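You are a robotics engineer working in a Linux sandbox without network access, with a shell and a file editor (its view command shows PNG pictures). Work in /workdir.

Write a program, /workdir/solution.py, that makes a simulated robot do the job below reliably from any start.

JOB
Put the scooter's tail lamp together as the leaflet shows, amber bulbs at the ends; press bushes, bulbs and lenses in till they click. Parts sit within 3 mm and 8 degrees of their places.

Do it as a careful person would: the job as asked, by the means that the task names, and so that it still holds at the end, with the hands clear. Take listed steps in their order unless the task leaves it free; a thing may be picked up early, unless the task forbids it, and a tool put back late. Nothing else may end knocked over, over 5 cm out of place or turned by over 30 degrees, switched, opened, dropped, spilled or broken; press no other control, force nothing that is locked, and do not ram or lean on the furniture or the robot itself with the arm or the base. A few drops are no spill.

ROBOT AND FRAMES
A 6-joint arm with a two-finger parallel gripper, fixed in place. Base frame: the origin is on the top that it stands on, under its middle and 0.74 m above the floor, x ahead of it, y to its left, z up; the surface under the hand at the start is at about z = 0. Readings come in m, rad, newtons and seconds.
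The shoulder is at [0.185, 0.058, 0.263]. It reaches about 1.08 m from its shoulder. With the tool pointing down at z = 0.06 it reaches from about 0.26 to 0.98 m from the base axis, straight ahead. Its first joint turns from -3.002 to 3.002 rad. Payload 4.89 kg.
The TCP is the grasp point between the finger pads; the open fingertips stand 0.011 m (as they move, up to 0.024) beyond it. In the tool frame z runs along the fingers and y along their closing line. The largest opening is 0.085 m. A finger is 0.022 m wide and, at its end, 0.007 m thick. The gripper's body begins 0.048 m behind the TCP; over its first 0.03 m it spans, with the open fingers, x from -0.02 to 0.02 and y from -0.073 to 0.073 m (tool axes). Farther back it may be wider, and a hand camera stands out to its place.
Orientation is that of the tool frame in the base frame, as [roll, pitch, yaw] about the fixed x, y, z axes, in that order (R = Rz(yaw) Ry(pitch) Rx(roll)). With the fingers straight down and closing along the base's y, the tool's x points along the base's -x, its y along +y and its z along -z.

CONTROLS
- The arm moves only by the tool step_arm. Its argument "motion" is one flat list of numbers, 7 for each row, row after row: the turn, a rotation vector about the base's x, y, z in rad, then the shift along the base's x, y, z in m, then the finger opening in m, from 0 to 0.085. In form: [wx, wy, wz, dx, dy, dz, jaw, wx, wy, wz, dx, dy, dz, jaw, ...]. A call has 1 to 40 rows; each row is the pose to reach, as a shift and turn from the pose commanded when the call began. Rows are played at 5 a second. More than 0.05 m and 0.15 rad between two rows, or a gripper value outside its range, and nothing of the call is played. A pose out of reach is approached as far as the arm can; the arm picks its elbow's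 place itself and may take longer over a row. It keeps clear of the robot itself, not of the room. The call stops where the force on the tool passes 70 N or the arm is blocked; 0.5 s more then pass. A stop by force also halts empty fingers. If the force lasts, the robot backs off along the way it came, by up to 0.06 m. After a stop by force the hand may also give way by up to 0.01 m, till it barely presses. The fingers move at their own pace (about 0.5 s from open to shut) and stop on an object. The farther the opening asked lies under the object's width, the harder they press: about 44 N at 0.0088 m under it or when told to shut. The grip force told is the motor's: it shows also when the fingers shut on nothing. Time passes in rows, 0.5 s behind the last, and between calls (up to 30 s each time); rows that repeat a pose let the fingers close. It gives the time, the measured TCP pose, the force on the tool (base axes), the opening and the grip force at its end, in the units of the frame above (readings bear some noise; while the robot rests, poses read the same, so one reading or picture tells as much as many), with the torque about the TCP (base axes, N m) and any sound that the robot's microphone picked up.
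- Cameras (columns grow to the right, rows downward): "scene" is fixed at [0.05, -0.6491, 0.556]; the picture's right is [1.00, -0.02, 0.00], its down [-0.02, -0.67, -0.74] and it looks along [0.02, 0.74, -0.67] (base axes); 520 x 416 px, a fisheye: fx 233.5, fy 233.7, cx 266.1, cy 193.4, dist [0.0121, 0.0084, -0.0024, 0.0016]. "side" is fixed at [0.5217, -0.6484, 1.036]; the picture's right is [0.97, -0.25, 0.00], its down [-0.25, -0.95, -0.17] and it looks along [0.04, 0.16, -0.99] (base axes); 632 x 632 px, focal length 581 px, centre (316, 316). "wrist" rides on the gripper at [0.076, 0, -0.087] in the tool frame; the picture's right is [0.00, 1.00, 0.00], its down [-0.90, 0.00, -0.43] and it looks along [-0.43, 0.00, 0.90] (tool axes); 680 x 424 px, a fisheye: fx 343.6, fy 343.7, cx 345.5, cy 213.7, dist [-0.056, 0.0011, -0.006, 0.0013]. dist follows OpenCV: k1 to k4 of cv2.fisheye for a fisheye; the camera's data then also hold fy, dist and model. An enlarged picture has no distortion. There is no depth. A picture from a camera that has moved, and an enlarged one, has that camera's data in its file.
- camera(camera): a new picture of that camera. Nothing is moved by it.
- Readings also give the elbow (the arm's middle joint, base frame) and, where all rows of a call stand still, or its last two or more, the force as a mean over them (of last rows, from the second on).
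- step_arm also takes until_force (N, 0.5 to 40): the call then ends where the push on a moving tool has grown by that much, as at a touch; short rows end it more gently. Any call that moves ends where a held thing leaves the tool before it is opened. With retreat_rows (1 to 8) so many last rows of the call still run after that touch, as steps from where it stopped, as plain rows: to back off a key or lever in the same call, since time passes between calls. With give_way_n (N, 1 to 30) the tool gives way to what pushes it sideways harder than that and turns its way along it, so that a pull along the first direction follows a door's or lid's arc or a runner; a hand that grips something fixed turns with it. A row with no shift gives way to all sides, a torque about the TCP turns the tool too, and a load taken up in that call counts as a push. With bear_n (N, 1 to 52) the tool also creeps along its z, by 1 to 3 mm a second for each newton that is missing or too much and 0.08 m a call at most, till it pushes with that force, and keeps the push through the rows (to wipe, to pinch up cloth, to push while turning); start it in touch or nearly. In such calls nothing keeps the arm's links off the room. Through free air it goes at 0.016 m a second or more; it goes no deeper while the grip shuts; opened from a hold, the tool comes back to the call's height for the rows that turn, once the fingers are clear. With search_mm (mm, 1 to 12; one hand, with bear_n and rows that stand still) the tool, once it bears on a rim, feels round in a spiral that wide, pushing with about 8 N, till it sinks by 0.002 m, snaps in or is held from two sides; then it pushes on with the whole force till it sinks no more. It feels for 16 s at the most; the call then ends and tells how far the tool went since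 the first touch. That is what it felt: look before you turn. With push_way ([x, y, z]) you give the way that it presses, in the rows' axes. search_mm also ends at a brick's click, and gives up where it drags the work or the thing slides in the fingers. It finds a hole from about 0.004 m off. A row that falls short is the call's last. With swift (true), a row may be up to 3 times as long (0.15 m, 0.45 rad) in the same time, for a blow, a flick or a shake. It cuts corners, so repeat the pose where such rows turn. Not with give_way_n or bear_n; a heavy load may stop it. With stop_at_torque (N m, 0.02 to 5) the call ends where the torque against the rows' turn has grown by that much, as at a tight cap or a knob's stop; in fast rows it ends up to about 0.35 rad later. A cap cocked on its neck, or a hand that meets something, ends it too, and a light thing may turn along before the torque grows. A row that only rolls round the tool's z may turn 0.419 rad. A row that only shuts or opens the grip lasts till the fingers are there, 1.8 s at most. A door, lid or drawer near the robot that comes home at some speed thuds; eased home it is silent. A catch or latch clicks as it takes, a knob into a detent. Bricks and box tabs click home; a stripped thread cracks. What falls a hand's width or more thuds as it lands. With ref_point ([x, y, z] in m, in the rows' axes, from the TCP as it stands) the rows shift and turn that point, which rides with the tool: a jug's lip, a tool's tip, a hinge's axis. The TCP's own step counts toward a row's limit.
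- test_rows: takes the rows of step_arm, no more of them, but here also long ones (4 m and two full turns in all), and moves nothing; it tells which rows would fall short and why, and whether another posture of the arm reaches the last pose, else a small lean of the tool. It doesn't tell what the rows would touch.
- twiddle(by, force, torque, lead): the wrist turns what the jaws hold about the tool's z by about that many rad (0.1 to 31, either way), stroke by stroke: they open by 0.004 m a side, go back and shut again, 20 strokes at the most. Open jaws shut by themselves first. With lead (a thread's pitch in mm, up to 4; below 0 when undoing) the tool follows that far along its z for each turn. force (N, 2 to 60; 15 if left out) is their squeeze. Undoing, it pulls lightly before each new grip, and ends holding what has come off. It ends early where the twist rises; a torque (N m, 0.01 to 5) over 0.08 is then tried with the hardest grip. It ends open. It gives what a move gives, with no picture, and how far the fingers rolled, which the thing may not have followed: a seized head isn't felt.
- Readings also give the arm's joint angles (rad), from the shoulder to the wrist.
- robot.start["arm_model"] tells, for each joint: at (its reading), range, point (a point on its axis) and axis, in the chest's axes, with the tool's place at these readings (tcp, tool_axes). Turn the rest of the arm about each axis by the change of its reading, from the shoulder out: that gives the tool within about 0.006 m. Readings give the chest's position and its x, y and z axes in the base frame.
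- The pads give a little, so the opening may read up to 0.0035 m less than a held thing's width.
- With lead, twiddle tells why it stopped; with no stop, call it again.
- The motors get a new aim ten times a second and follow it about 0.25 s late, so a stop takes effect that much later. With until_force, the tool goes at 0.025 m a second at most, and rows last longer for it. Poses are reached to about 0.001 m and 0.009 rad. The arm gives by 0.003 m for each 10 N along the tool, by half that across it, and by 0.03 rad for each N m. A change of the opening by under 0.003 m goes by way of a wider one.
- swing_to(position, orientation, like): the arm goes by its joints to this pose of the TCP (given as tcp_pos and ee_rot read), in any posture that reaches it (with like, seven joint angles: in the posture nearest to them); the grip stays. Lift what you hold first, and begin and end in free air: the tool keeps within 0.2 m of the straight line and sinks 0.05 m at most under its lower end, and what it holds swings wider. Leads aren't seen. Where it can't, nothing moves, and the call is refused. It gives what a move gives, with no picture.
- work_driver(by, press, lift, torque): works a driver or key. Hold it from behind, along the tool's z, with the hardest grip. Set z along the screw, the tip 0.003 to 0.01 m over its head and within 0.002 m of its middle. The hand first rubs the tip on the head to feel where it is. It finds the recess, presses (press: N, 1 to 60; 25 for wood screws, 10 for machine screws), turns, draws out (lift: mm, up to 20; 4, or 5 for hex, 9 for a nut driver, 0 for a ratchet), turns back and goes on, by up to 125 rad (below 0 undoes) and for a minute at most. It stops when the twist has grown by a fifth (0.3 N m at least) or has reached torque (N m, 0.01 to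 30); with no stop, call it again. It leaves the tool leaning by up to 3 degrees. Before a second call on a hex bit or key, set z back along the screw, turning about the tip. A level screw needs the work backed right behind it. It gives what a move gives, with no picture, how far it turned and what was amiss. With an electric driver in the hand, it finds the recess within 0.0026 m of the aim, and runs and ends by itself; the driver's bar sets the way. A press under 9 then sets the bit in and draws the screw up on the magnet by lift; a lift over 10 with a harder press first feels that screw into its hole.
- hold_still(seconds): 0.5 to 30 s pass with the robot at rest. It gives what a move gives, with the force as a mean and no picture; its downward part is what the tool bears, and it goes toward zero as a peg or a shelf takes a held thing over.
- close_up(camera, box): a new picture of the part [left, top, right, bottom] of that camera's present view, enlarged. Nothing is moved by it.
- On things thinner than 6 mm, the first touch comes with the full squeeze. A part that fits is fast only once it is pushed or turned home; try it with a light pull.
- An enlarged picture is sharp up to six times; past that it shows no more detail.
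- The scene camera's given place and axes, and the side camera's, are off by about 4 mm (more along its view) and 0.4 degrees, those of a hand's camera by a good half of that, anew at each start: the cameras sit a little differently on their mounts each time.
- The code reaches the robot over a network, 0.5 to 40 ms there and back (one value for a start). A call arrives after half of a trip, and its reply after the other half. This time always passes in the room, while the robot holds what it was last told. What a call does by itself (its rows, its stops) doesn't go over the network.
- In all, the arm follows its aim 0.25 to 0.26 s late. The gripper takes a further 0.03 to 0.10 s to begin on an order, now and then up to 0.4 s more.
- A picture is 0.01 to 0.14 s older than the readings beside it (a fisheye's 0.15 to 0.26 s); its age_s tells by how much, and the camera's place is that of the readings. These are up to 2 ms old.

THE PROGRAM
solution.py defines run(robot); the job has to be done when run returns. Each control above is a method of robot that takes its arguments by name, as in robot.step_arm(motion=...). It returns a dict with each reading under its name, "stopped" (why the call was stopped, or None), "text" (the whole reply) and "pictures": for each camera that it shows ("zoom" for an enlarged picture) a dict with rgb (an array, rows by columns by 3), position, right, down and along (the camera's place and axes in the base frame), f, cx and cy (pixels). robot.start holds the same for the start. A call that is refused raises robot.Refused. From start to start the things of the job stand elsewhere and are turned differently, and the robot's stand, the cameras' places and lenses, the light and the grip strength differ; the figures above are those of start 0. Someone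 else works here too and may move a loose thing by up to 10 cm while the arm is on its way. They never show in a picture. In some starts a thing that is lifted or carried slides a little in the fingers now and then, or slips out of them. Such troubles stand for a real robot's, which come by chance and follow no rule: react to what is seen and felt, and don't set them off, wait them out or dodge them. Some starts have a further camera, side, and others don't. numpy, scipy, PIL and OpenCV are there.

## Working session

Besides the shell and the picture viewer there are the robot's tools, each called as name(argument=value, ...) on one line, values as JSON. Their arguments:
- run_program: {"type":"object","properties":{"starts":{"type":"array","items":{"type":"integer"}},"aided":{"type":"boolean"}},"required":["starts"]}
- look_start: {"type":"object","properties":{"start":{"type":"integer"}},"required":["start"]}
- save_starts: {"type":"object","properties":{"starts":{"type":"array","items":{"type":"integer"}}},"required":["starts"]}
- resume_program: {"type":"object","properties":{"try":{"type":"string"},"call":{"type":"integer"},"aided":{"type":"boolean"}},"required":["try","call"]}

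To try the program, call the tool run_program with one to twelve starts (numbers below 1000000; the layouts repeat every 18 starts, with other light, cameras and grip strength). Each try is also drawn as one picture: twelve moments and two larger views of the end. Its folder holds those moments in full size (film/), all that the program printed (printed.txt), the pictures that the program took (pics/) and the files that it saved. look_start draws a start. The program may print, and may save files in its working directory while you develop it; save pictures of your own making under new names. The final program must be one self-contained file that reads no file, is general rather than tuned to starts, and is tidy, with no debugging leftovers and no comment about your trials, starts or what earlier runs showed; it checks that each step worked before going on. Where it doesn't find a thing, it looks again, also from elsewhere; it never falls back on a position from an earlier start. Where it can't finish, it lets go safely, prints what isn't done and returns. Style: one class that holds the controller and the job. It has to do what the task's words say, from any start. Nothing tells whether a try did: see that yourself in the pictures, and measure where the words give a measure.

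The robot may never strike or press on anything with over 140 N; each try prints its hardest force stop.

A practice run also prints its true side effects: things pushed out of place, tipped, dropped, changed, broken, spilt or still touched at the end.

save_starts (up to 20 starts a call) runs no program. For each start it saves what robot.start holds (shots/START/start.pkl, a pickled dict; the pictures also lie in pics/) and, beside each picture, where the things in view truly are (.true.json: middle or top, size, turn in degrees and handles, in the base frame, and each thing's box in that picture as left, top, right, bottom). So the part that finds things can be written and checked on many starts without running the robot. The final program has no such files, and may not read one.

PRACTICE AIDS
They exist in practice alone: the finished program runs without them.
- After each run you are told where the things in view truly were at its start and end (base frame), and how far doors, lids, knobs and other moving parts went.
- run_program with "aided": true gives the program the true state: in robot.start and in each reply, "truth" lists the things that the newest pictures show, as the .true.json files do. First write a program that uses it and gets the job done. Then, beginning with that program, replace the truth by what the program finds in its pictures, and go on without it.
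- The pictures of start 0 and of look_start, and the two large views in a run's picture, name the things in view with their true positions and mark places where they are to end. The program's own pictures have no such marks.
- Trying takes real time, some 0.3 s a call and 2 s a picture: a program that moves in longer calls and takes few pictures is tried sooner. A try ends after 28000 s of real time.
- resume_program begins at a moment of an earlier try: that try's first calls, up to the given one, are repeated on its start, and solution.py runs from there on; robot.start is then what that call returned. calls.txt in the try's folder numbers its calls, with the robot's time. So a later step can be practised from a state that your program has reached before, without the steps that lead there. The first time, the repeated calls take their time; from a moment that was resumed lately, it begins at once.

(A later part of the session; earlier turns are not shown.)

```bash
cd /workdir && sed -n 427,802p src/60_job.py
```

```text
    def grasps(self, part, leans):
        """The ways to grip a part with the given leans that leave room for the hand, best first."""
        handling, width = HANDLING[part.kind.family], part.kind.size[1]
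        contact = placed(part, UP * (handling.height + 0.002 * min(part.axes[2, 2], 0)))
        plain = leans == [0] and is_upright(part)
        offsets = [0, 0.002, -0.002] + ([] if plain else [0.0045, -0.0045])
        depths = {min(depth, contact[2] - 0.0008) for depth in (handling.depth, handling.depth if plain else 0.0025)}
        options = itertools.product(ways_across(part, plain), leans, offsets, depths)
        heading, roll, skew, cost, lean, offset, depth = np.array([(*way, *more) for way, *more in options]).T
        turns = Rotation.from_euler("ZXY", np.column_stack([heading, roll, -lean]))
        poses = np.pad(turns.as_euler("ZYX") * [1, -1, 1], ((0, 0), (3, 0)))
        pads = np.stack([offset, 0 * offset, fingertip(width) - depth - abs(skew) * width / 2], -1)
        poses[:, :3] = contact - (tool_axes(poses) @ pads[..., None])[..., 0]
        cost += 0.1 * self.wrist_turn(poses) + abs(lean) + abs(roll)
        cost += 150 * abs(offset) + 200 * (handling.depth - depth)
        for failed in self.failed_grasps:
            cost += 3 * (norm(wrap(poses - failed) * [8, 8, 8, 1, 1, 1]) < 0.3)
        closed = np.where(self.posture(raised(poses, 0.045)).reached, self.room(poses, width), -1)
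        found = []
        for spare, extra in ((0.013, 0), (0.008, 0.4)):
            gaps = np.minimum(closed, self.room(poses, width + spare))
            costs = cost + extra + 350 * np.maximum(0.006 - gaps, 0)
            found += [Record(pose=poses[i], opening=width + spare, cost=costs[i]) for i in np.nonzero(gaps > 0.0005)[0]]
        return sorted(found, key=lambda grasp: grasp.cost)

    def choose_grasp(self, part):
        """A grasp from which the part can be put in, or else one for setting it down where it is easier to take."""
        self.rechart(without=part)
        resting_costs = {}
        for leans in ([0], LEANS) if is_upright(part) else (LEANS,):
            grasps = self.grasps(part, leans)
            for grasp in grasps if leans is LEANS else []:
                held = squared_up(seen_from(grasp.pose, part))
                key = tuple(np.round(np.r_[held.position * 1000, held.axes[:, 2] * 30]))
                if key not in resting_costs:
                    resting_costs[key] = resting_pose(held)[0]
                grasp.cost += resting_costs[key]
            grasps = sorted((grasp for grasp in grasps if np.isfinite(grasp.cost)), key=lambda grasp: grasp.cost)
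            with suppress(Setback):
                lifted = np.array([raised(grasp.pose, 0.002) for grasp in grasps])
                return grasps[self.first_way(lifted, part.kind.size[1] + 0.013, 0.045)[0]]
        return None

    def mind_grip(self):
        """Notices a part that has left the fingers."""
        kind = self.held and self.held.kind
        if kind and self.reply["opening"] < kind.size[1] - min(HANDLING[kind.family].squeeze - 0.0012, 0.004):
            self.last_seen = self.dropped_at = middle_of(carried_at(self.pose, self.held))
            self.held = None
            raise Setback("it slipped out of the fingers")

    def pick(self, part, grasp):
        """Takes hold of a part, after a last look from just above it."""
        kind = part.kind
        lowest_finger = (finger_points(grasp.opening) @ tool_axes(grasp.pose).T)[:, 2].min() + grasp.pose[2]
        above = top_of(part) + 0.016 - lowest_finger
        self.rechart()
        start = self.travel(drawn_back(grasp.pose, above), grasp.opening)
        view = self.zoom(middle_of(part), kind.size[0] * 1.3 + 0.03)
        now = fit_part(part, [view], (0.003, 0.003, 1e-5, 1e-4, 1e-4, 0.05))
        self.debug_part("pregrasp", now, [view], part)  #D
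        if now.score < 0.5 or norm(middle_of(now) - middle_of(part)) > 0.003:
            raise Setback("it is no longer where it was")
        self.settle(start)
        if (self.line(drawn_back(grasp.pose, 0.004), 0.005, until_force=5)
                or self.line(grasp.pose, 0.002, until_force=5)):
            if self.pose[2] - grasp.pose[2] > 0.002:
                self.line(start, 0.008)
                raise Setback("a finger met something")
        else:
            self.settle(grasp.pose, 0.001)
        if kind.family == "seal":
            # The pad that arrives first tips a seal, so it is centred and freed again before it is gripped.
            self.set_jaw(kind.size[1] + 0.0002)
            self.set_jaw(kind.size[1] + 0.0035)
            if middle_of(part)[2] < 0.0035:
                self.line(raised(self.pose, -0.004), 0.0005, until_force=1.5)
        self.set_jaw(kind.size[1] - HANDLING[kind.family].squeeze)
        self.forget(part)
        if is_on_bench(part):
            self.signs[2] += block_of(body_of(part)) > 0
        self.held = pinched(seen_from(self.pose, part))
        print("  grip", (1e3 * (self.pose - grasp.pose)[:3]).round(1), self.reply["opening"], self.reply["grip_force"], "held", (middle_of(self.held) * 1e3).round(1))  #D
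        self.mind_grip()
        self.rechart()
        self.rise(0.012)
        self.mind_grip()

    def look_in_hand(self):
        """Measures how the part sits in the fingers now."""
        expected = carried_at(self.pose, self.held)
        view = self.zoom(middle_of(expected), expected.kind.size[0] * 1.3 + 0.03)
        tool = tool_axes(self.pose)
        steady = fit_part(expected, [view], (0.002, 0.0003, 1e-5, 1e-4, 1e-4, 1e-4), tool, (0.002, 0.001))
        slides = [moved(expected, np.r_[tool @ [x, 0, z], 0, 0, 0])
                  for x in (0, -0.006, 0.006) for z in (0, 0.006, 0.012)]
        fits = [fit_part(guess, [view], (0.005, 0.0005, 0.005, 0.01, 0.2, 0.01), tool) for guess in slides]
        free = max(fits, key=lambda fit: fit.score - 10 * norm(fit.position - expected.position))
        self.debug_held(view, expected, steady, free)  #D
        best = free if free.score > steady.score + 0.21 and free.score > 0.6 else steady
        if best.score > 0.5:
            self.held = squared_up(seen_from(self.pose, best))

    def let_go(self):
        """Opens a little, draws the fingers up clear of the part and gives the part as it was left."""
        part, self.held = carried_at(self.pose, self.held), None
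        self.set_jaw(part.kind.size[1] + 0.008)
        self.rise(0.025)
        self.last_seen = middle_of(part)
        return part

    def free_spots(self, kind):
        """Places on the bench, the handiest first, where a part can stand and be taken from straight above."""
        spots = GRID[::10, ::10].reshape(-1, 3).astype(float)
        spots = spots[self.layers[0][::10, ::10].ravel() > kind.size[0] / 2 + 0.04]
        gaps = np.minimum(*(self.room(poses_over(spots, 0.04, heading), WIDEST) for heading in (0, np.pi / 2)))
        usable = (gaps > 0.012) & (abs(apart(spots, self.shoulder()) - 0.62) < 0.22)
        return ranked(spots, norm(spots - self.pose[:3]) + 0.5 * norm(spots), usable)[:150]

    def set_down(self):
        """Puts the held part on a free spot of the bench, upright if the hand allows."""
        self.look_in_hand()
        _, pose = resting_pose(self.held)
        if pose is None:
            pose = raised(self.pose * [0, 0, 1, 0, 1, 1], -bottom_of(carried_at(self.pose, self.held)))
        spots, angles = self.free_spots(self.held.kind), np.arange(12) * np.pi / 6
        poses = np.reshape([np.r_[spot + about_z(angle) @ pose[:3], pose[3] + angle, pose[4:]]
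                            for spot in spots for angle in angles], (-1, 6))
        usable = self.room(raised(poses, 0.015), self.jaw + 0.015) > 0.012
        if not is_upright(carried_at(pose, self.held)):
            for lean in (0.8, -0.8):
                usable &= self.room(poses_over(poses, 0.05, poses[:, 3], lean), self.jaw + 0.015) > 0.012
        cost = apart(poses, self.pose) + 0.5 * norm(poses[:, :2]) + 0.03 * self.wrist_turn(poses)
        goal = raised(self.travel(raised(ranked(poses, cost, usable), 0.015)), -0.015)
        print("  set down at", goal.round(3))  #D
        self.line(raised(goal, 0.003), 0.004, until_force=4)
        self.line(raised(goal, -0.003), 0.0008, until_force=2.5)
        self.mind_grip()
        print("  touched", (1e3 * (self.pose - goal)[:3]).round(1), self.reply["wrist_force"])  #D
        part = self.let_go()
        part.score = 2.0
        self.believe(part)

    def shifts_to_the_open(self, part):
        """Level shifts that take a part past its neighbours, those that leave it easiest to grip first."""
        edge, middle = along_edges(body_of(part)), middle_of(part)
        layer = self.layers[0 if is_on_bench(part) else np.searchsorted(LEVELS, bottom_of(part)) + 1]
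        shifts = np.concatenate([ring(length, 0, 24) for length in (0.02, 0.04, 0.06)])
        gaps = np.array([sample(layer, cells_of(edge + shifts[:, None] * share)) for share in np.linspace(0, 1, 7)])
        from_things = sample(self.layers[0], cells_of(edge + shifts[:, None])).min(1)
        from_walls = sample(self.layers[-4], cells_of(middle + shifts)[None])[0]
        beyond_reach = apart(middle + shifts, self.shoulder()) - 0.85
        worth = np.minimum(from_things, 0.02) + np.minimum(from_walls, 0.11) - np.maximum(beyond_reach, 0)
        unhindered = (gaps > np.minimum(gaps[0] - 0.001, 0.004)).all((0, 2))
        return ranked(shifts, 0.1 * norm(shifts) - worth, unhindered)

    def tips_on(self, point):
        """Poses, the most upright first, that have the lowest corner of the closed fingertips at a point."""
        leans, rolls = (0, 0.25, 0.4, 0.5, 0.6, 0.7, 0.8), (0, 0.25, -0.25, 0.5, -0.5, 0.7, -0.7)
        poses = np.pad(list(itertools.product(np.arange(48) * np.pi / 24, leans, rolls)), ((0, 0), (3, 0)))
        axes = tool_axes(poses)
        tips = np.column_stack([-np.sign(axes[:, 2, :2].round(3)) * [0.011, 0.0075], np.full(len(poses), fingertip(0))])
        poses[:, :3] = point - (axes @ tips[..., None])[..., 0]
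        cost = poses[:, 4] + 1.5 * abs(poses[:, 5]) + 0.05 * self.wrist_turn(poses)
        return ranked(poses, cost, self.room(raised(poses, 0.006), 0) > 0.003)[:300]

    def drag(self, part):
        """Draws a part toward the open with the closed fingertips, behind a round one and on top of any other.
        Tells whether there was a way to."""
        if is_over_lamp(middle_of(part)):
            return False
        on_top, rakes = self.tips_on(np.r_[middle_of(part)[:2], top_of(part)]), is_round(part.kind)
        for shift in self.shifts_to_the_open(part):
            poses = shifted(on_top, -0.008 * unit(shift)) if rakes else on_top
            low = raised(poses, -0.004 if rakes else 0.006)
            passed = [raised(poses, 0.03), low, shifted(low, shift / 2), shifted(low, shift)]
            usable = np.minimum.reduce([self.room(stage, 0) for stage in passed]) > 0.003
            if usable.any():
                self.rechart()
                start = self.travel(raised(poses[usable], 0.012), 0)
                print("  drag", start.round(3), shift.round(3))  #D
                self.line(raised(start, -0.017 if rakes else -0.04), 0.002, until_force=2.5)
                print("  down", (1e3 * (self.pose - start)[:3]).round(1), self.reply["wrist_force"])  #D
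                bearing = {} if rakes else {"bear_n": 4, "push_way": [0, 0, -1]}
                self.line(shifted(self.pose, shift), 0.003, **bearing)
                print("  drawn", (1e3 * (self.pose - start)[:3]).round(1), self.reply["wrist_force"])  #D
                self.rise(start[2] + 0.01 - self.pose[2])
                part.position = part.position + 0.8 * shift
                self.last_seen = middle_of(part)
                return True
        return False

    # ------------------------------------------------------------ putting in

    def clicks_due(self):
        return sum(HANDLING[part.kind.family].clicks for part in self.seated)

    def feel_in(self, goal, width):
        """Lowers the held part into its seat, feeling round where it bears on the rim. Tells whether it went in."""
        kind, clicks = self.held.kind, self.clicks
        handling = HANDLING[kind.family]
        to_rim = handling.rim - kind.seats[0][2]

        def is_in():
            self.mind_grip()
            return self.clicks > clicks if handling.clicks else self.pose[2] - goal[2] < 0.0045

        if not self.line(raised(goal, to_rim + 0.003), 0.005, until_force=4):
            self.settle(raised(goal, to_rim + 0.003))
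        self.mind_grip()
        if not handling.clicks:
            self.line(raised(goal, 0.0015), 0.0012, until_force=1.5)
            print("  lowered to", (1e3 * (self.pose - goal)[:3]).round(1), self.reply["wrist_force"])  #D
        for _ in range(3):
            before = self.pose
            if not is_in():
                self.stay(8, bear_n=handling.push, search_mm=width, push_way=[0, 0, -1])
                print("  search", width, "from", (1e3 * (before - goal)[:3]).round(1), "to", (1e3 * (self.pose - goal)[:3]).round(1), self.clicks, self.reply["wrist_force"], self.reply["opening"], str(self.reply["stopped"])[:30])  #D
            if before[2] - self.pose[2] < 0.0015:
                break
        return is_in() or self.pose[2] - goal[2] < (0.3 * to_rim if handling.clicks else 0.0055)

    def put_in(self, seat):
        """Brings the held part into its seat, with the fingers where there is room for them, and lets it go there."""
        family = self.held.kind.family
        hover = HANDLING[family].hover - seat[2]
        headings = np.array([0, np.pi]) + (np.pi / 2 if family == "bush" else 0)
        poses = np.array([pose_holding(self.held, seat, heading) for heading in headings])
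        gaps = self.room(raised(poses, 0.004), self.jaw + 0.008)
        cost = 0.1 * self.wrist_turn(poses) - 300 * np.minimum(gaps, 0.002)
        self.travel(raised(ranked(poses, cost, gaps > -1), hover))
        heading = headings[abs(wrap(headings - self.pose[3])).argmin()]
        for width in (2, 4, 6):
            self.look_in_hand()
            goal = pose_holding(self.held, seat, heading)
            if np.hypot(goal[4], goal[5]) > 0.25:
                raise Setback("it sits askew in the fingers")
            self.settle(raised(goal, hover), 0.001)
            if self.feel_in(goal, width):
                self.let_go()
                return
            self.rise(goal[2] + hover - self.pose[2])
            self.mind_grip()
        raise Setback("it would not go in")

    def measure_seat(self, ideal):
        """How the part in or on a seat lies; None if none is seen there."""
        hanging = [moved(ideal, np.r_[UP * 0.003 - way * 0.002, np.cross(way, UP) * 0.09]) for way in ring(1, 0, 8)]
        on_rim = [moved(ideal, np.r_[shift, 0, 0, 0]) for shift in ring(0.004, 0.006, 8)]
        guesses, fits = [ideal] + hanging + on_rim, []
        for views in self.pairs_of_views(middle_of(ideal), ideal.kind.size[0] + 0.05):
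            fits += [fit_part(guess, views, ON_SEAT, reaches=(0.002, 0.0015, 0.001)) for guess in guesses]
            part = max(fits, key=lambda fit: fit.score - 5 * norm(fit.position - ideal.position))
            self.debug_part("seat", part, views, ideal)  #D
            if part.score > 0.83:
                break
        return part if part.score > 0.65 else None

    def touch_top(self, part, opening, force):
        """Brings the fingertips down on a part till they bear with a force. Gives the pose that they came from."""
        top = np.r_[middle_of(part)[:2], top_of(part) + fingertip(opening)]
        poses = np.array([[*top, quarter * np.pi / 2, 0, 0] for quarter in range(0, 4, 2 if opening else 1)])
        self.rechart()
        start = self.travel(raised(ranked(poses, self.wrist_turn(poses), self.posture(poses).reached), 0.016), opening)
        self.settle(raised(start, -0.012))
        self.line(raised(start, -0.024), 0.001, until_force=force)
        return start

    def press(self, part):
        """Presses on a part's top with the closed fingertips."""
        start = self.touch_top(part, 0, HANDLING[part.kind.family].push)
        print("  pressed", part.kind.name, (1e3 * (self.pose - start)[2] + 16).round(1), self.clicks)  #D
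        self.rise(start[2] - self.pose[2])

    def nudge(self, part, ideal):
        """Slides a part that hangs on its collar toward its place, with a fingertip bearing on each side of its rim."""
        way = (middle_of(ideal) - middle_of(part)) * [1, 1, 0]
        way -= 0.0015 * unit(part.axes[:, 2] * [1, 1, 0]) * (part.axes[2, 2] < 0.9993)
        start = self.touch_top(part, part.kind.size[1] - 0.0045, 2)
        goal = shifted(self.pose, way)
        self.play(np.vstack([steps(self.pose, goal, 0.0006)] + [goal] * 5), bear_n=3, push_way=[0, 0, -1])
        print("  nudged", (1e3 * way).round(1), (1e3 * (self.pose - start)[:3]).round(1), self.reply["wrist_force"])  #D
        self.rise(start[2] - self.pose[2])

    def confirm(self, ideal):
        """Whether a part is home in its seat: heard to click, or seen there. Helps one that is nearly home."""
        clicks = HANDLING[ideal.kind.family].clicks
        for attempt in range(5):
            if clicks and self.clicks > self.clicks_due():
                return True
            part = self.measure_seat(ideal)
            if part is None:
                return False
            if is_home(part, ideal) and (attempt >= 2 or not clicks):
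                return True
            if clicks and apart(middle_of(part), middle_of(ideal)) > 0.0025:
                break
            if clicks:
                self.press(part)
            else:
                self.nudge(part, ideal)
        self.believe(part)
        return False

    def count_in(self, ideal):
        """Counts a part as done, and presses again on any that was heard to come loose."""
        self.seated.append(ideal)
        family = ideal.kind.family
        for part in self.seated[::-1]:
            if self.clicks < self.clicks_due() and part.kind.family == family and HANDLING[family].clicks:
                with suppress(Setback):
                    self.press(part)
        self.clicks = self.clicks_due()

    def fit_one(self, kind, seat):
        """Brings one part of a kind to a seat, starting over from a new look after any setback."""
        ideal = Record(kind=kind, position=np.array(seat), axes=np.eye(3))
        self.last_seen, self.failed_grasps = None, []
        for _ in range(16):
            try:
                left_at_seat = self.last_seen is not None and apart(self.last_seen, ideal.position) < 0.01
                if self.held:
                    self.set_down()
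                elif left_at_seat and self.confirm(ideal):
                    return self.count_in(ideal)
                part = self.find(kind)
                self.last_seen = middle_of(part)
                if is_home(part, ideal):
                    self.forget(part)
                    return self.count_in(ideal)
                grasp = self.choose_grasp(part)
                if (grasp is None or (kind.family == "lens" and grasp.cost > 2.5)) and self.drag(part):
                    continue
                if grasp is None:
                    raise Setback("there is no way to grip or move it")
                print("  grasp", grasp.pose.round(3), round(grasp.opening, 3), round(grasp.cost, 2))  #D
                self.failed_grasps.append(grasp.pose)
                self.pick(part, grasp)
                self.failed_grasps.pop()
                if abs(grasp.pose[4:]).max() < 0.15 and is_upright(part):
                    self.put_in(ideal.position)
            except Lost:
                raise
            except (Setback, self.robot.Refused) as setback:
                print(f"{kind.name}: {setback}; trying again")
                if isinstance(setback, Hemmed):
                    self.back_off()
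        raise Setback(f"the {kind.name} could not be put in")

    def withdraw(self):
        """Puts down whatever is still held and takes the hand well up."""
        for step in ([self.set_down] if self.held else []) + [lambda: self.rise(max(0.18 - self.pose[2], 0))]:
            try:
                step()
            except (Setback, self.robot.Refused):
                if self.held:
                    self.line(raised(self.pose, -self.pose[2]), 0.004, until_force=3)
                    self.let_go()

    def work(self):
        tasks = [(kind, seat) for kind in KINDS for seat in kind.seats]
        try:
            self.find_lamp()
            self.search(np.zeros(3), 0.42)
            print("FOUND", [(part.kind.name, round(part.score, 2)) for part in self.loose if part.score < 0.8], len(self.loose))  #D
            for kind, seat in tasks:
                print("==", kind.name, seat[0], self.reply["clock"])  #D
                self.fit_one(kind, seat)
            print("The lamp is put together.")
        except (Setback, self.robot.Refused) as setback:
            print(f"Stopped: {setback}. Not in place:", ", ".join(kind.name for kind, _ in tasks[len(self.seated):]))
        self.withdraw()


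def run(robot):
    LampAssembler(robot).work()
```

```bash
cd /workdir && cat src/40_parts.py src/50_bench.py
```

```text
# ---------------------------------------------------------------- finding parts

# For each look: the contrast of a fair edge, the least by which a part stands out, and its least tone.
LOOKS = {"blue": (0.15, 0.2, 0.4), "amber": (0.12, 0.15, 0.9), "red": (0.15, 0.2, 0.55), "pale": (0.06, 0.04, -0.15)}
# How far a part may be from a guess: three shifts and three turns.
ON_BENCH, ON_SEAT = (0.01, 0.01, 1e-5, 1e-4, 1e-4, 0.3), (0.002, 0.002, 0.002, 0.05, 0.05, 0.05)


def bench_tint(view, middle):
    """The commonest colour around the lamp."""
    colours = sample(blur(view.rgb, 1), project(view, plane(middle[:2] - 0.25, middle[:2] + 0.25, 0.004, 0)), 0.0)
    colours = colours[colours.mean(-1) > 45] + 8
    warmth = np.log(colours[:, 0] / colours[:, 2])
    counts, bounds = np.histogram(warmth, np.arange(-1, 1, 0.02))
    return np.median(colours[abs(warmth - bounds[np.convolve(counts, [1, 2, 1], "same").argmax()] - 0.01) < 0.03], 0)


def with_tones(view, tint):
    """The view with an image for each look (the bench is near zero in them) and a mask of what the hand leaves open."""
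    balanced = (blur(view.rgb, 0.7) + 8) / tint
    grey = balanced.mean(-1)
    red, green, blue = cv2.split(balanced / grey[..., None])
    warm, light = red - blue, np.log(grey)
    like_bench = (abs(warm) < 0.05) & (light > -0.8)
    light -= np.median(light[like_bench]) if like_bench.any() else 0
    tones = {"warm": warm, "light": light, "pale": np.maximum(light - 0.5 * abs(warm), -0.5), "blue": -warm,
             "amber": np.minimum(2.1 * (red - green), 2.6 * (green - blue)), "red": red - 2 * green + blue}
    sight = np.zeros(warm.shape, np.uint8)
    sight[4:-4, 4:-4] = 1
    finger = finger_points(view.opening)
    knuckle = np.concatenate([finger[-24:], corners(0.04, 0.024, -0.055) + [0, 0.063, 0]])
    for piece in (finger[:32], finger[:32] * [1, -1, 1], knuckle, knuckle * [1, -1, 1], corners(0.06, 0.15, -0.05)):
        pixels = project(view, piece @ view.tool.T + view.tcp)
        cv2.fillConvexPoly(sight, cv2.convexHull(np.int32(pixels)), 0)
    return changed(view, tones=tones, sight=cv2.erode(sight, disc(4)).astype(np.float32))


def outline(view, part, count=64):
    """Points of a part's model that show as edges in a view, and their outward normals in the picture."""
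    pieces = part.kind.pieces
    pixels = [project(view, placed(part, piece)).astype(np.float32) for piece in pieces]
    hulls = [cv2.convexHull(cloud, returnPoints=False)[:, 0] for cloud in pixels]
    points, normals = [], []
    for piece, cloud, hull in list(zip(pieces, pixels, hulls))[:1 if part.kind.family == "bulb" else None]:
        loop = np.append(hull, hull[0])
        sides = np.diff(cloud[loop], axis=0)
        lengths = np.r_[0, np.cumsum(norm(sides))]
        stops = (np.arange(count) + 0.5) / count * lengths[-1]
        along = np.stack([np.interp(stops, lengths, column) for column in piece[loop].T], -1)
        bare = np.ones(count, bool)
        for other, other_hull in zip(pixels, hulls):
            if other is not cloud:
                bare &= [cv2.pointPolygonTest(other[other_hull], tuple(pixel), True) < -1
                         for pixel in project(view, placed(part, along))]
        points.append(along[bare])
        normals.append(unit(sides[np.searchsorted(lengths, stops) - 1][bare]) @ [[0, -1], [1, 0]])
        count //= 2
    return np.concatenate(points), np.concatenate(normals)


def match_edges(view, part, reach):
    """The part's outline in sight, each point with its normal, the nearest edge and how distinct that is (0 to 1)."""
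    points, normals = outline(view, part)
    pixels = project(view, placed(part, points))
    shown = sample(view.sight, pixels[None], 0.0)[0] > 0.5
    scale = view.f[0] / max((middle_of(part) - view.position) @ view.axes[2], 0.03)
    shown &= shown.sum() >= 8
    spots, contrast = pixels[shown], np.zeros(0)
    if shown.any():
        ridge = part.kind.line and part.kind.line * scale
        spots, contrast = find_edges(view.tones[part.kind.look], spots, normals[shown], max(reach * scale, 1.5), ridge)
    return Record(view=view, points=points[shown], normals=normals[shown], spots=spots, scale=scale,
                  weights=np.clip(contrast / LOOKS[part.kind.look][0] - 0.5, 0, 1), share=shown.mean())


def edge_gaps(match, part):
    """How far each edge lies from the model, in millimetres."""
    misses = project(match.view, placed(part, match.points)) - match.spots
    return (misses * match.normals).sum(1) / match.scale * 1000


def fit_part(guess, views, spread, frame=np.eye(3), reaches=(0.004, 0.003, 0.0015, 0.001)):
    """Moves a part's model onto the edges in the views. `spread` tells how far it may be off: three shifts and three
    turns, along the axes of `frame`. Of several views, each may be a little off on its own as well.
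    The result has a score: the share of its outline that is borne out."""
    count = 6 + 2 * len(views) * (len(views) > 1)
    bases = np.zeros((len(views), 6, count))
    bases[..., :6] = np.kron(np.eye(2), frame) * spread
    for i, view in enumerate(views if count > 6 else []):
        bases[i, :3, 6 + 2 * i:8 + 2 * i] = 0.0005 * view.axes[:2].T

    def matched(x, reach):
        return [match_edges(view, moved(guess, basis @ x), reach) for view, basis in zip(views, bases)]

    def gaps(x):
        return [edge_gaps(match, moved(guess, basis @ x)) for match, basis in zip(matches, bases)]

    change = np.zeros(count)
    for reach in reaches:
        matches = matched(change, reach)
        weights, now = np.concatenate([match.weights for match in matches]), np.concatenate(gaps(change))
        slopes = np.stack([(np.concatenate(gaps(change + 0.01 * step)) - now) / 0.01 for step in np.eye(count)], -1)
        step = np.zeros(count)
        for _ in range(5):
            trust = weights / (1 + ((now + slopes @ step) / (250 * reach)) ** 2)
            step = -np.linalg.solve(slopes.T * trust @ slopes + np.eye(count), slopes.T * trust @ now + change)
        change = change + step
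    matches = matched(change, 0.001)
    part = moved(guess, bases[0, :, :6] @ change[:6])
    part.scores = [(match.weights * np.exp(-(gap / (0.5 + 700 / match.scale)) ** 2)).sum() / max(len(gap), 1)
                   for match, gap in zip(matches, gaps(change))]
    part.score = min(part.scores) - 0.02 * (change[6:] ** 2).sum()
    part.share = min(match.share for match in matches)
    return part


def from_above(view, tone, grid):
    """A tone of the view at the cells of a level grid, with zero where they are out of sight."""
    pixels = project(view, grid)
    return sample(view.tones[tone], pixels, 0.0) * (sample(view.sight, pixels, 0.0) > 0.5)


def round_spots(image, least):
    """Cells of a millimetre image with a patch about as wide as a bush or a bulb, as (row, column, yaw)."""
    image = blur(image, 1.5)
    score = blur(cv2.erode(image, disc(4)) - cv2.morphologyEx(image, cv2.MORPH_OPEN, np.ones((25, 25), np.uint8)), 2)
    return [(row, column, 0.0) for row, column in zip(*peaks(score, 15, least))][:8]


def oblong_spots(image, kind, least):
    """Cells of a millimetre image where an oblong part's patch or rim shows, as (row, column, yaw)."""
    length, width = (int(1000 * size) for size in kind.size[:2])
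    if kind.line:
        length, width = (round(2000 * half) for half in kind.pieces[0][0, :2])
    best, yaws = np.full(image.shape, -1, np.float32), np.zeros(image.shape, np.float32)
    side = int(np.hypot(*image.shape))
    for degrees in range(0, 90 if length == width else 180, 5):
        warp = cv2.getRotationMatrix2D((image.shape[1] / 2, image.shape[0] / 2), degrees, 1)
        warp[:, 2] += (side - np.array(image.shape[::-1])) / 2
        turned = cv2.warpAffine(image, warp, (side, side))
        if kind.line:
            sides = []
            for axis, span, gap in ((0, length, width), (1, width, length)):
                lines = cv2.blur(turned, (span - 14, 2) if axis == 0 else (2, span - 14))
                lines -= (np.roll(lines, 3, axis) + np.roll(lines, -3, axis)) / 2
                sides += [np.roll(lines, gap // 2, axis), np.roll(lines, -gap // 2, axis)]
            score = np.minimum.reduce(sides)
        else:
            score = 2 * cv2.blur(turned, (length, width)) - 1.6 * cv2.blur(turned, (length + 24, width + 24))
        score = cv2.warpAffine(score, warp, image.shape[::-1], flags=cv2.WARP_INVERSE_MAP | cv2.INTER_LINEAR)
        yaws[score > best] = np.radians(degrees)
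        best = np.maximum(best, score)
    return [(row, column, yaws[row, column]) for row, column in zip(*peaks(best, 31, least))][:4]


def postures(kind, yaw):
    """The ways a part may rest on the bench or in its holder, as (axes, height of its bottom), upright first."""
    ways = [(about_z(yaw), 0.009 if kind.family == "seal" else 0.0)]
    ways += {"bush": [(about_y(np.pi), 0.0)], "bulb": [(np.eye(3), 0.007)], "seal": [(about_z(yaw), 0.0)],
             "lens": [(about_z(yaw + more), 0.0) for more in (0.3, -0.3, 0.6, -0.6)]}.get(kind.family, [])
    return ways + [(about_z(angle) @ about_y(tilt), 0.0)
                   for tilt in LYING.get(kind.family, ()) for angle in np.arange(8) * np.pi / 4]


def guess_at(kind, view, point, axes, height):
    """A part whose bulk lies on the ray from the camera through a point, its lowest point at a given height."""
    bulk = axes @ kind.pieces[0].mean(0)
    level = height + bulk[2] - bottom_of(Record(kind=kind, position=np.zeros(3), axes=axes))
    on_ray = view.position + (point - view.position) * (level - view.position[2]) / (point[2] - view.position[2])
    return Record(kind=kind, position=on_ray - bulk, axes=axes)


def has_colour(view, part):
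    """Whether the inside of a patch-like part has its kind's colour."""
    piece = part.kind.pieces[0]
    pixels = project(view, placed(part, (piece + piece.mean(0)) / 2))[None]
    tones = {name: np.percentile(sample(tone, pixels), 70) for name, tone in view.tones.items()}
    if part.kind.look == "pale":
        return bool(part.kind.line) or (abs(tones["warm"]) < 0.3 and tones["pale"] > LOOKS["pale"][2])
    return tones[part.kind.look] > LOOKS[part.kind.look][2]


def spot_parts(view, kind, around, radius, lift=0.0):
    """For each spot within about `radius` of a place where a view may show a part of a kind, the postures that
    fit there, best first. The parts are taken to rest `lift` over the bench."""
    height = kind.pieces[0][:, 2].mean() + lift + (0.006 if kind.family == "seal" else 0)
    grid = plane(around[:2] - radius - kind.size[0] * 0.7, around[:2] + radius + kind.size[0] * 0.7, 0.001, height)
    image, (_, least, tone) = from_above(view, kind.look, grid), LOOKS[kind.look]
    if kind.look != "pale":
        image = np.clip(image - tone + 0.3, 0, 0.7)
    found = []
    for row, column, yaw in round_spots(image, least) if is_round(kind) else oblong_spots(image, kind, least):
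        fits = []
        for axes, level in postures(kind, yaw):
            fits.append(fit_part(guess_at(kind, view, grid[row, column], axes, level + lift), [view], ON_BENCH))
            if (fits[0].score < 0.25 and is_round(kind)) or not has_colour(view, fits[0]):
                break
        fits = [part for part in fits if part.score > 0.45 and part.share > 0.6 and has_colour(view, part)]
        found += [sorted(fits, key=merit, reverse=True)] if fits else []
    return found


def merit(part):
    return part.score + 0.05 * is_upright(part)


def edge_maps(image, kind, count):
    """For each of `count` outward directions, how distinctly (0 to 1) a millimetre image shows a part's edge nearby."""
    rows, columns = np.mgrid[-8:9, -8:9]
    maps = []
    for x, y, _ in ring(1, 0, count):
        across, along = columns * x + rows * y, rows * x - columns * y
        bands = [np.exp(-((across - offset) / 0.8) ** 2) * (abs(along) < 6) for offset in (-2.7, -1.2, 0, 1.2, 2.7)]
        bands = [band / band.sum() for band in bands]
        kernel = bands[2] - (bands[0] + bands[4]) / 2 if kind.line else bands[1] - bands[3]
        contrast = cv2.dilate(cv2.filter2D(image, -1, kernel), disc(1))
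        maps.append(np.tanh(np.maximum(contrast, 0) / LOOKS[kind.look][0] / 1.5))
    return np.array(maps)


def spot_leaning(view, kind, around, radius, lift, seated):
    """Guesses at an oblong part that leans on something near a place, its bottom `lift` over the bench."""
    middle, margin = np.r_[around[:2], lift + 0.02], round(kind.size[0] * 1000)
    grid = plane(middle[:2] - radius - margin / 1000, middle[:2] + radius + margin / 1000, 0.001, middle[2])
    offset = 1000 * (view.position - middle)
    overhead = Record(position=view.position, axes=np.diag([1, 1, -1]), f=offset[2], centre=offset[:2], dist=None)
    unexplained = np.ones(grid.shape[:2], np.uint8)
    for part in seated:
        cells = np.int32(project(overhead, placed(part, part.kind.pieces[0])) + len(grid) / 2)
        cv2.polylines(unexplained, [cv2.convexHull(cells)], True, int(part.kind.look != kind.look), 5)
    maps = edge_maps(from_above(view, kind.look, grid), kind, 24) * unexplained
    size, found = len(grid) - 2 * margin, []
    spins = np.arange(4 if is_square(kind) else 8) * np.pi / 8
    for azimuth, tilt, spin in itertools.product(np.arange(36) * np.pi / 18, (0.3, 0.6, 0.85, 1.1), spins):
        guess = guess_at(kind, view, middle, about_z(azimuth) @ about_y(tilt) @ about_z(spin), lift)
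        points, normals = outline(overhead, guess, 24)
        cells = np.round(project(overhead, placed(guess, points))).astype(int).clip(-margin, margin) + margin
        ways = np.round(np.arctan2(normals[:, 1], normals[:, 0]) / (2 * np.pi) * len(maps)).astype(int)
        score = sum(maps[way, row:row + size, column:column + size] for way, (column, row) in zip(ways, cells)) / 24
        found.append((score.max(), grid[margin:, margin:][divmod(score.argmax(), size)], guess.axes))
    guesses = []
    for score, point, axes in sorted(found, key=lambda match: -match[0])[:150]:
        swing = turn(np.cross(unit(middle - view.position), unit(point - view.position)))
        guess = guess_at(kind, view, point, swing @ axes, lift)
        guess.rough = score  #D
        if score > 0.5 and not any(apart(guess.position, other.position) < 0.006
                                   and guess.axes[:, 2] @ other.axes[:, 2] > 0.96 for other in guesses):
            guesses.append(guess)
    return guesses[:10]


def is_among(part, others):
    return any(other.kind is part.kind and apart(middle_of(part), middle_of(other)) < 0.012 for other in others)


def best_fit(guesses, views, tilt, seated):
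    """Of the guesses that two views bear out once they are fitted, the best one, or None."""
    fits = []
    for guess in guesses:
        part = fit_part(guess, views, (0.005, 0.005, 0.005, tilt, tilt, 0.2))
        least = 0.8 if part.kind.line else 0.7 if is_round(part.kind) else 0.6
        if part.score > least and bottom_of(part) > -0.003 and not is_among(part, seated):
            fits.append((merit(part) - 20 * abs(middle_of(part)[2] - middle_of(guess)[2]), part))
    return max(fits, key=lambda fit: fit[0], default=(0, None))[1]


def locate_resting(kind, views, around, radius, seated):
    """The pose of a part near a place that rests much as it would on the bare bench, or None."""
    for lift in (0.0, 0.012, 0.024, 0.036, 0.05):
        guesses = [part for view in views for fits in spot_parts(view, kind, around, radius, lift) for part in fits[:5]]
        part = best_fit(guesses, views, 0.02, seated) or best_fit(guesses, views, 0.3, seated)
        if part and bottom_of(part) < (0.0025 if is_upright(part) else 0.005):
            return fit_part(moved(part, np.r_[0, 0, -bottom_of(part), 0, 0, 0]), views, ON_BENCH)
        if part:
            return part
    return None


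def locate(kind, views, around, radius, seated):
    """The pose of a loose part near a place that two views agree on, or None."""
    found = [locate_resting(kind, views, around, radius, seated)]
    for lift in () if is_round(kind) else (0.0, 0.018, 0.036):
        if not any(part and part.score > 0.87 for part in found):
            found.append(best_fit(spot_leaning(views[0], kind, around, radius, lift, seated), views, 0.3, seated))
    return max(filter(None, found), key=merit, default=None)


def along_rest(view, part):
    """A seal with its x along the wooden rest under it, so that its sides at +y and -y overhang."""
    def wood_under_sides(way):
        strips = np.array([[x, y, 0] for x in (-0.012, 0, 0.012) for y in (-0.0235, 0.0235)])
        return sample(view.tones["warm"], project(view, placed(way, strips))[None]).mean()

    ways = [part, moved(part, [0, 0, 0, 0, 0, np.pi / 2])]
    return min(ways, key=wood_under_sides) if is_square(part.kind) else part
# ---------------------------------------------------------------- the bench and what stands on it
# The bench is charted as heights on a level grid around the lamp.

CELL, EXTENT = 0.002, 0.66
GRID = plane((-EXTENT, -EXTENT), (EXTENT, EXTENT), CELL, 0.0).astype(np.float32)
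LEVELS = np.array([0.004, 0.007, 0.013, 0.018, 0.024, 0.028, 0.034, 0.041, 0.045, 0.057, 0.065, 0.08, 0.1, 0.125, 0.15,
                   0.18, 0.215, 0.25, 9.0])
REST_TOP, WOOD_TOP, UNKNOWN_TOP, LEAFLET_TOP, LEAFLET_RISE = 0.013, 0.018, 0.057, 0.25, 1.5


def cells_of(points):
    return (points[..., :2] + EXTENT) / CELL


def shaped(mask, operation, radius):
    return cv2.morphologyEx(mask.astype(np.uint8), operation, disc(radius / CELL)) > 0


def big_patches(mask, area):
    _, labels, stats, _ = cv2.connectedComponentsWithStats(mask.astype(np.uint8), connectivity=4)
    return mask & (stats[:, cv2.CC_STAT_AREA] * CELL ** 2 > area)[labels]


def block_of(points):
    """The heights of a convex thing whose top is level."""
    heights = np.zeros(GRID.shape[:2], np.float32)
    hull = cv2.convexHull(np.int32(np.round((cells_of(points) - 0.5) * 16)))
    return cv2.fillConvexPoly(heights, hull, float(points[:, 2].max()), shift=4)


def with_parts(heights, parts):
    return np.maximum.reduce([heights] + [block_of(body_of(part)) for part in parts])


HOUSING = np.maximum.reduce([block_of(corners(0.244, 0.102, 0.006) + [0, 0.011, 0]),
                             block_of(corners(0.23, 0.066, SOCKET_TOP)), block_of(corners(0.214, 0.052, COLLAR_TOP))]
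                            + [block_of(ring(0.014, LUG_TOP) + [x, LUG_Y, 0]) for x in LUGS])


def bench_signs(view):
    """What a view shows at each cell: anything at all, plainly the bench, nearly the bench, paper or wall, wood."""
    pixels = project(view, GRID)
    shown = (sample(view.sight, pixels, 0.0) > 0.5) & ((GRID - view.position) @ view.axes[2] > 0.05)
    warm, light, amber, red = (sample(view.tones[name], pixels, 0.0) for name in ("warm", "light", "amber", "red"))
    bench = (abs(blur(warm, 1)) < 0.055) & (light > -0.8) & (light < 0.45)
    nearly = (abs(warm) < 0.3) & (light > -1.0) & (light < 0.45)
    paper = (warm > 0.04) & (warm < 0.25) & (light > 0.1)
    wood = (warm > 0.35) & (amber < 0.9) & (red < 0.4)
    return shown & np.array([shown, bench, nearly, paper, wood])


def chart(signs, parts):
    """Heights of what stands on the bench apart from the parts. Leaflets lean back from their foot,
    and beyond the bench's edges there may be walls."""
    shown, bench, nearly, paper, wood = signs
    known = with_parts(HOUSING, parts) > 0
    top = big_patches(shaped(bench > 0, cv2.MORPH_OPEN, 0.006), 0.01)
    inside = block_of(np.concatenate([GRID[top][::7], corners(0.25, 0.13, 0)]) + UP) > 0
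    wood = shaped((nearly == 0) & (wood > 0.4 * shown), cv2.MORPH_CLOSE, 0.007)
    wood = shaped(wood & ~shaped(HOUSING > 0, cv2.MORPH_DILATE, 0.008), cv2.MORPH_OPEN, 0.004)
    near = shaped(known | wood, cv2.MORPH_DILATE, 0.014)
    other = shaped((nearly == 0) & ~near, cv2.MORPH_OPEN, 0.004)
    leaflets = big_patches((paper > 0) & ~top & inside & ~shaped(known | wood, cv2.MORPH_DILATE, 0.006), 0.004)
    rows = np.arange(len(GRID))[:, None]
    leaflets = shaped(leaflets, cv2.MORPH_CLOSE, 0.02)
    leaflets = np.maximum.accumulate(rows * leaflets) > np.maximum.accumulate(rows * top)
    depth = np.cumsum(leaflets, 0)
    depth -= np.maximum.accumulate(np.where(leaflets, 0, depth), 0)
    ramp = np.minimum(depth * CELL * LEAFLET_RISE + 0.004 * leaflets, LEAFLET_TOP)
    feet = GRID[..., 1][depth == 1]
    behind = GRID[..., 1] - (np.median(feet) if len(feet) else EXTENT)
    walls = ~inside | (behind > LEAFLET_TOP / LEAFLET_RISE)
    heights = np.maximum.reduce([HOUSING, wood * WOOD_TOP, (other & ~leaflets) * UNKNOWN_TOP, ramp, walls * LEVELS[-1]])
    return Record(heights=heights.astype(np.float32), wood=wood, bench=inside & ~leaflets, unseen=shown == 0,
                  in_front=behind < 0.06)


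def distance_layers(heights):
    """For each level, how far every cell is from the nearest thing that rises over the level below."""
    return [cv2.distanceTransform((heights <= below + 1e-4).astype(np.uint8), cv2.DIST_L2, 5) * CELL - CELL / 2
            for below in np.r_[0, LEVELS[:-1]]]


def clearance(layers, points):
    """The gaps between points and the bench with all on it; below zero inside things."""
    cells = cells_of(points)
    z = gaps = points[..., 2]
    for level, layer in zip(LEVELS, layers):
        aside, above = sample(layer, cells), z - level
        gaps = np.minimum(gaps, np.where(aside > 0, np.hypot(aside, np.maximum(above, 0)), np.maximum(above, -0.02)))
    return gaps
```

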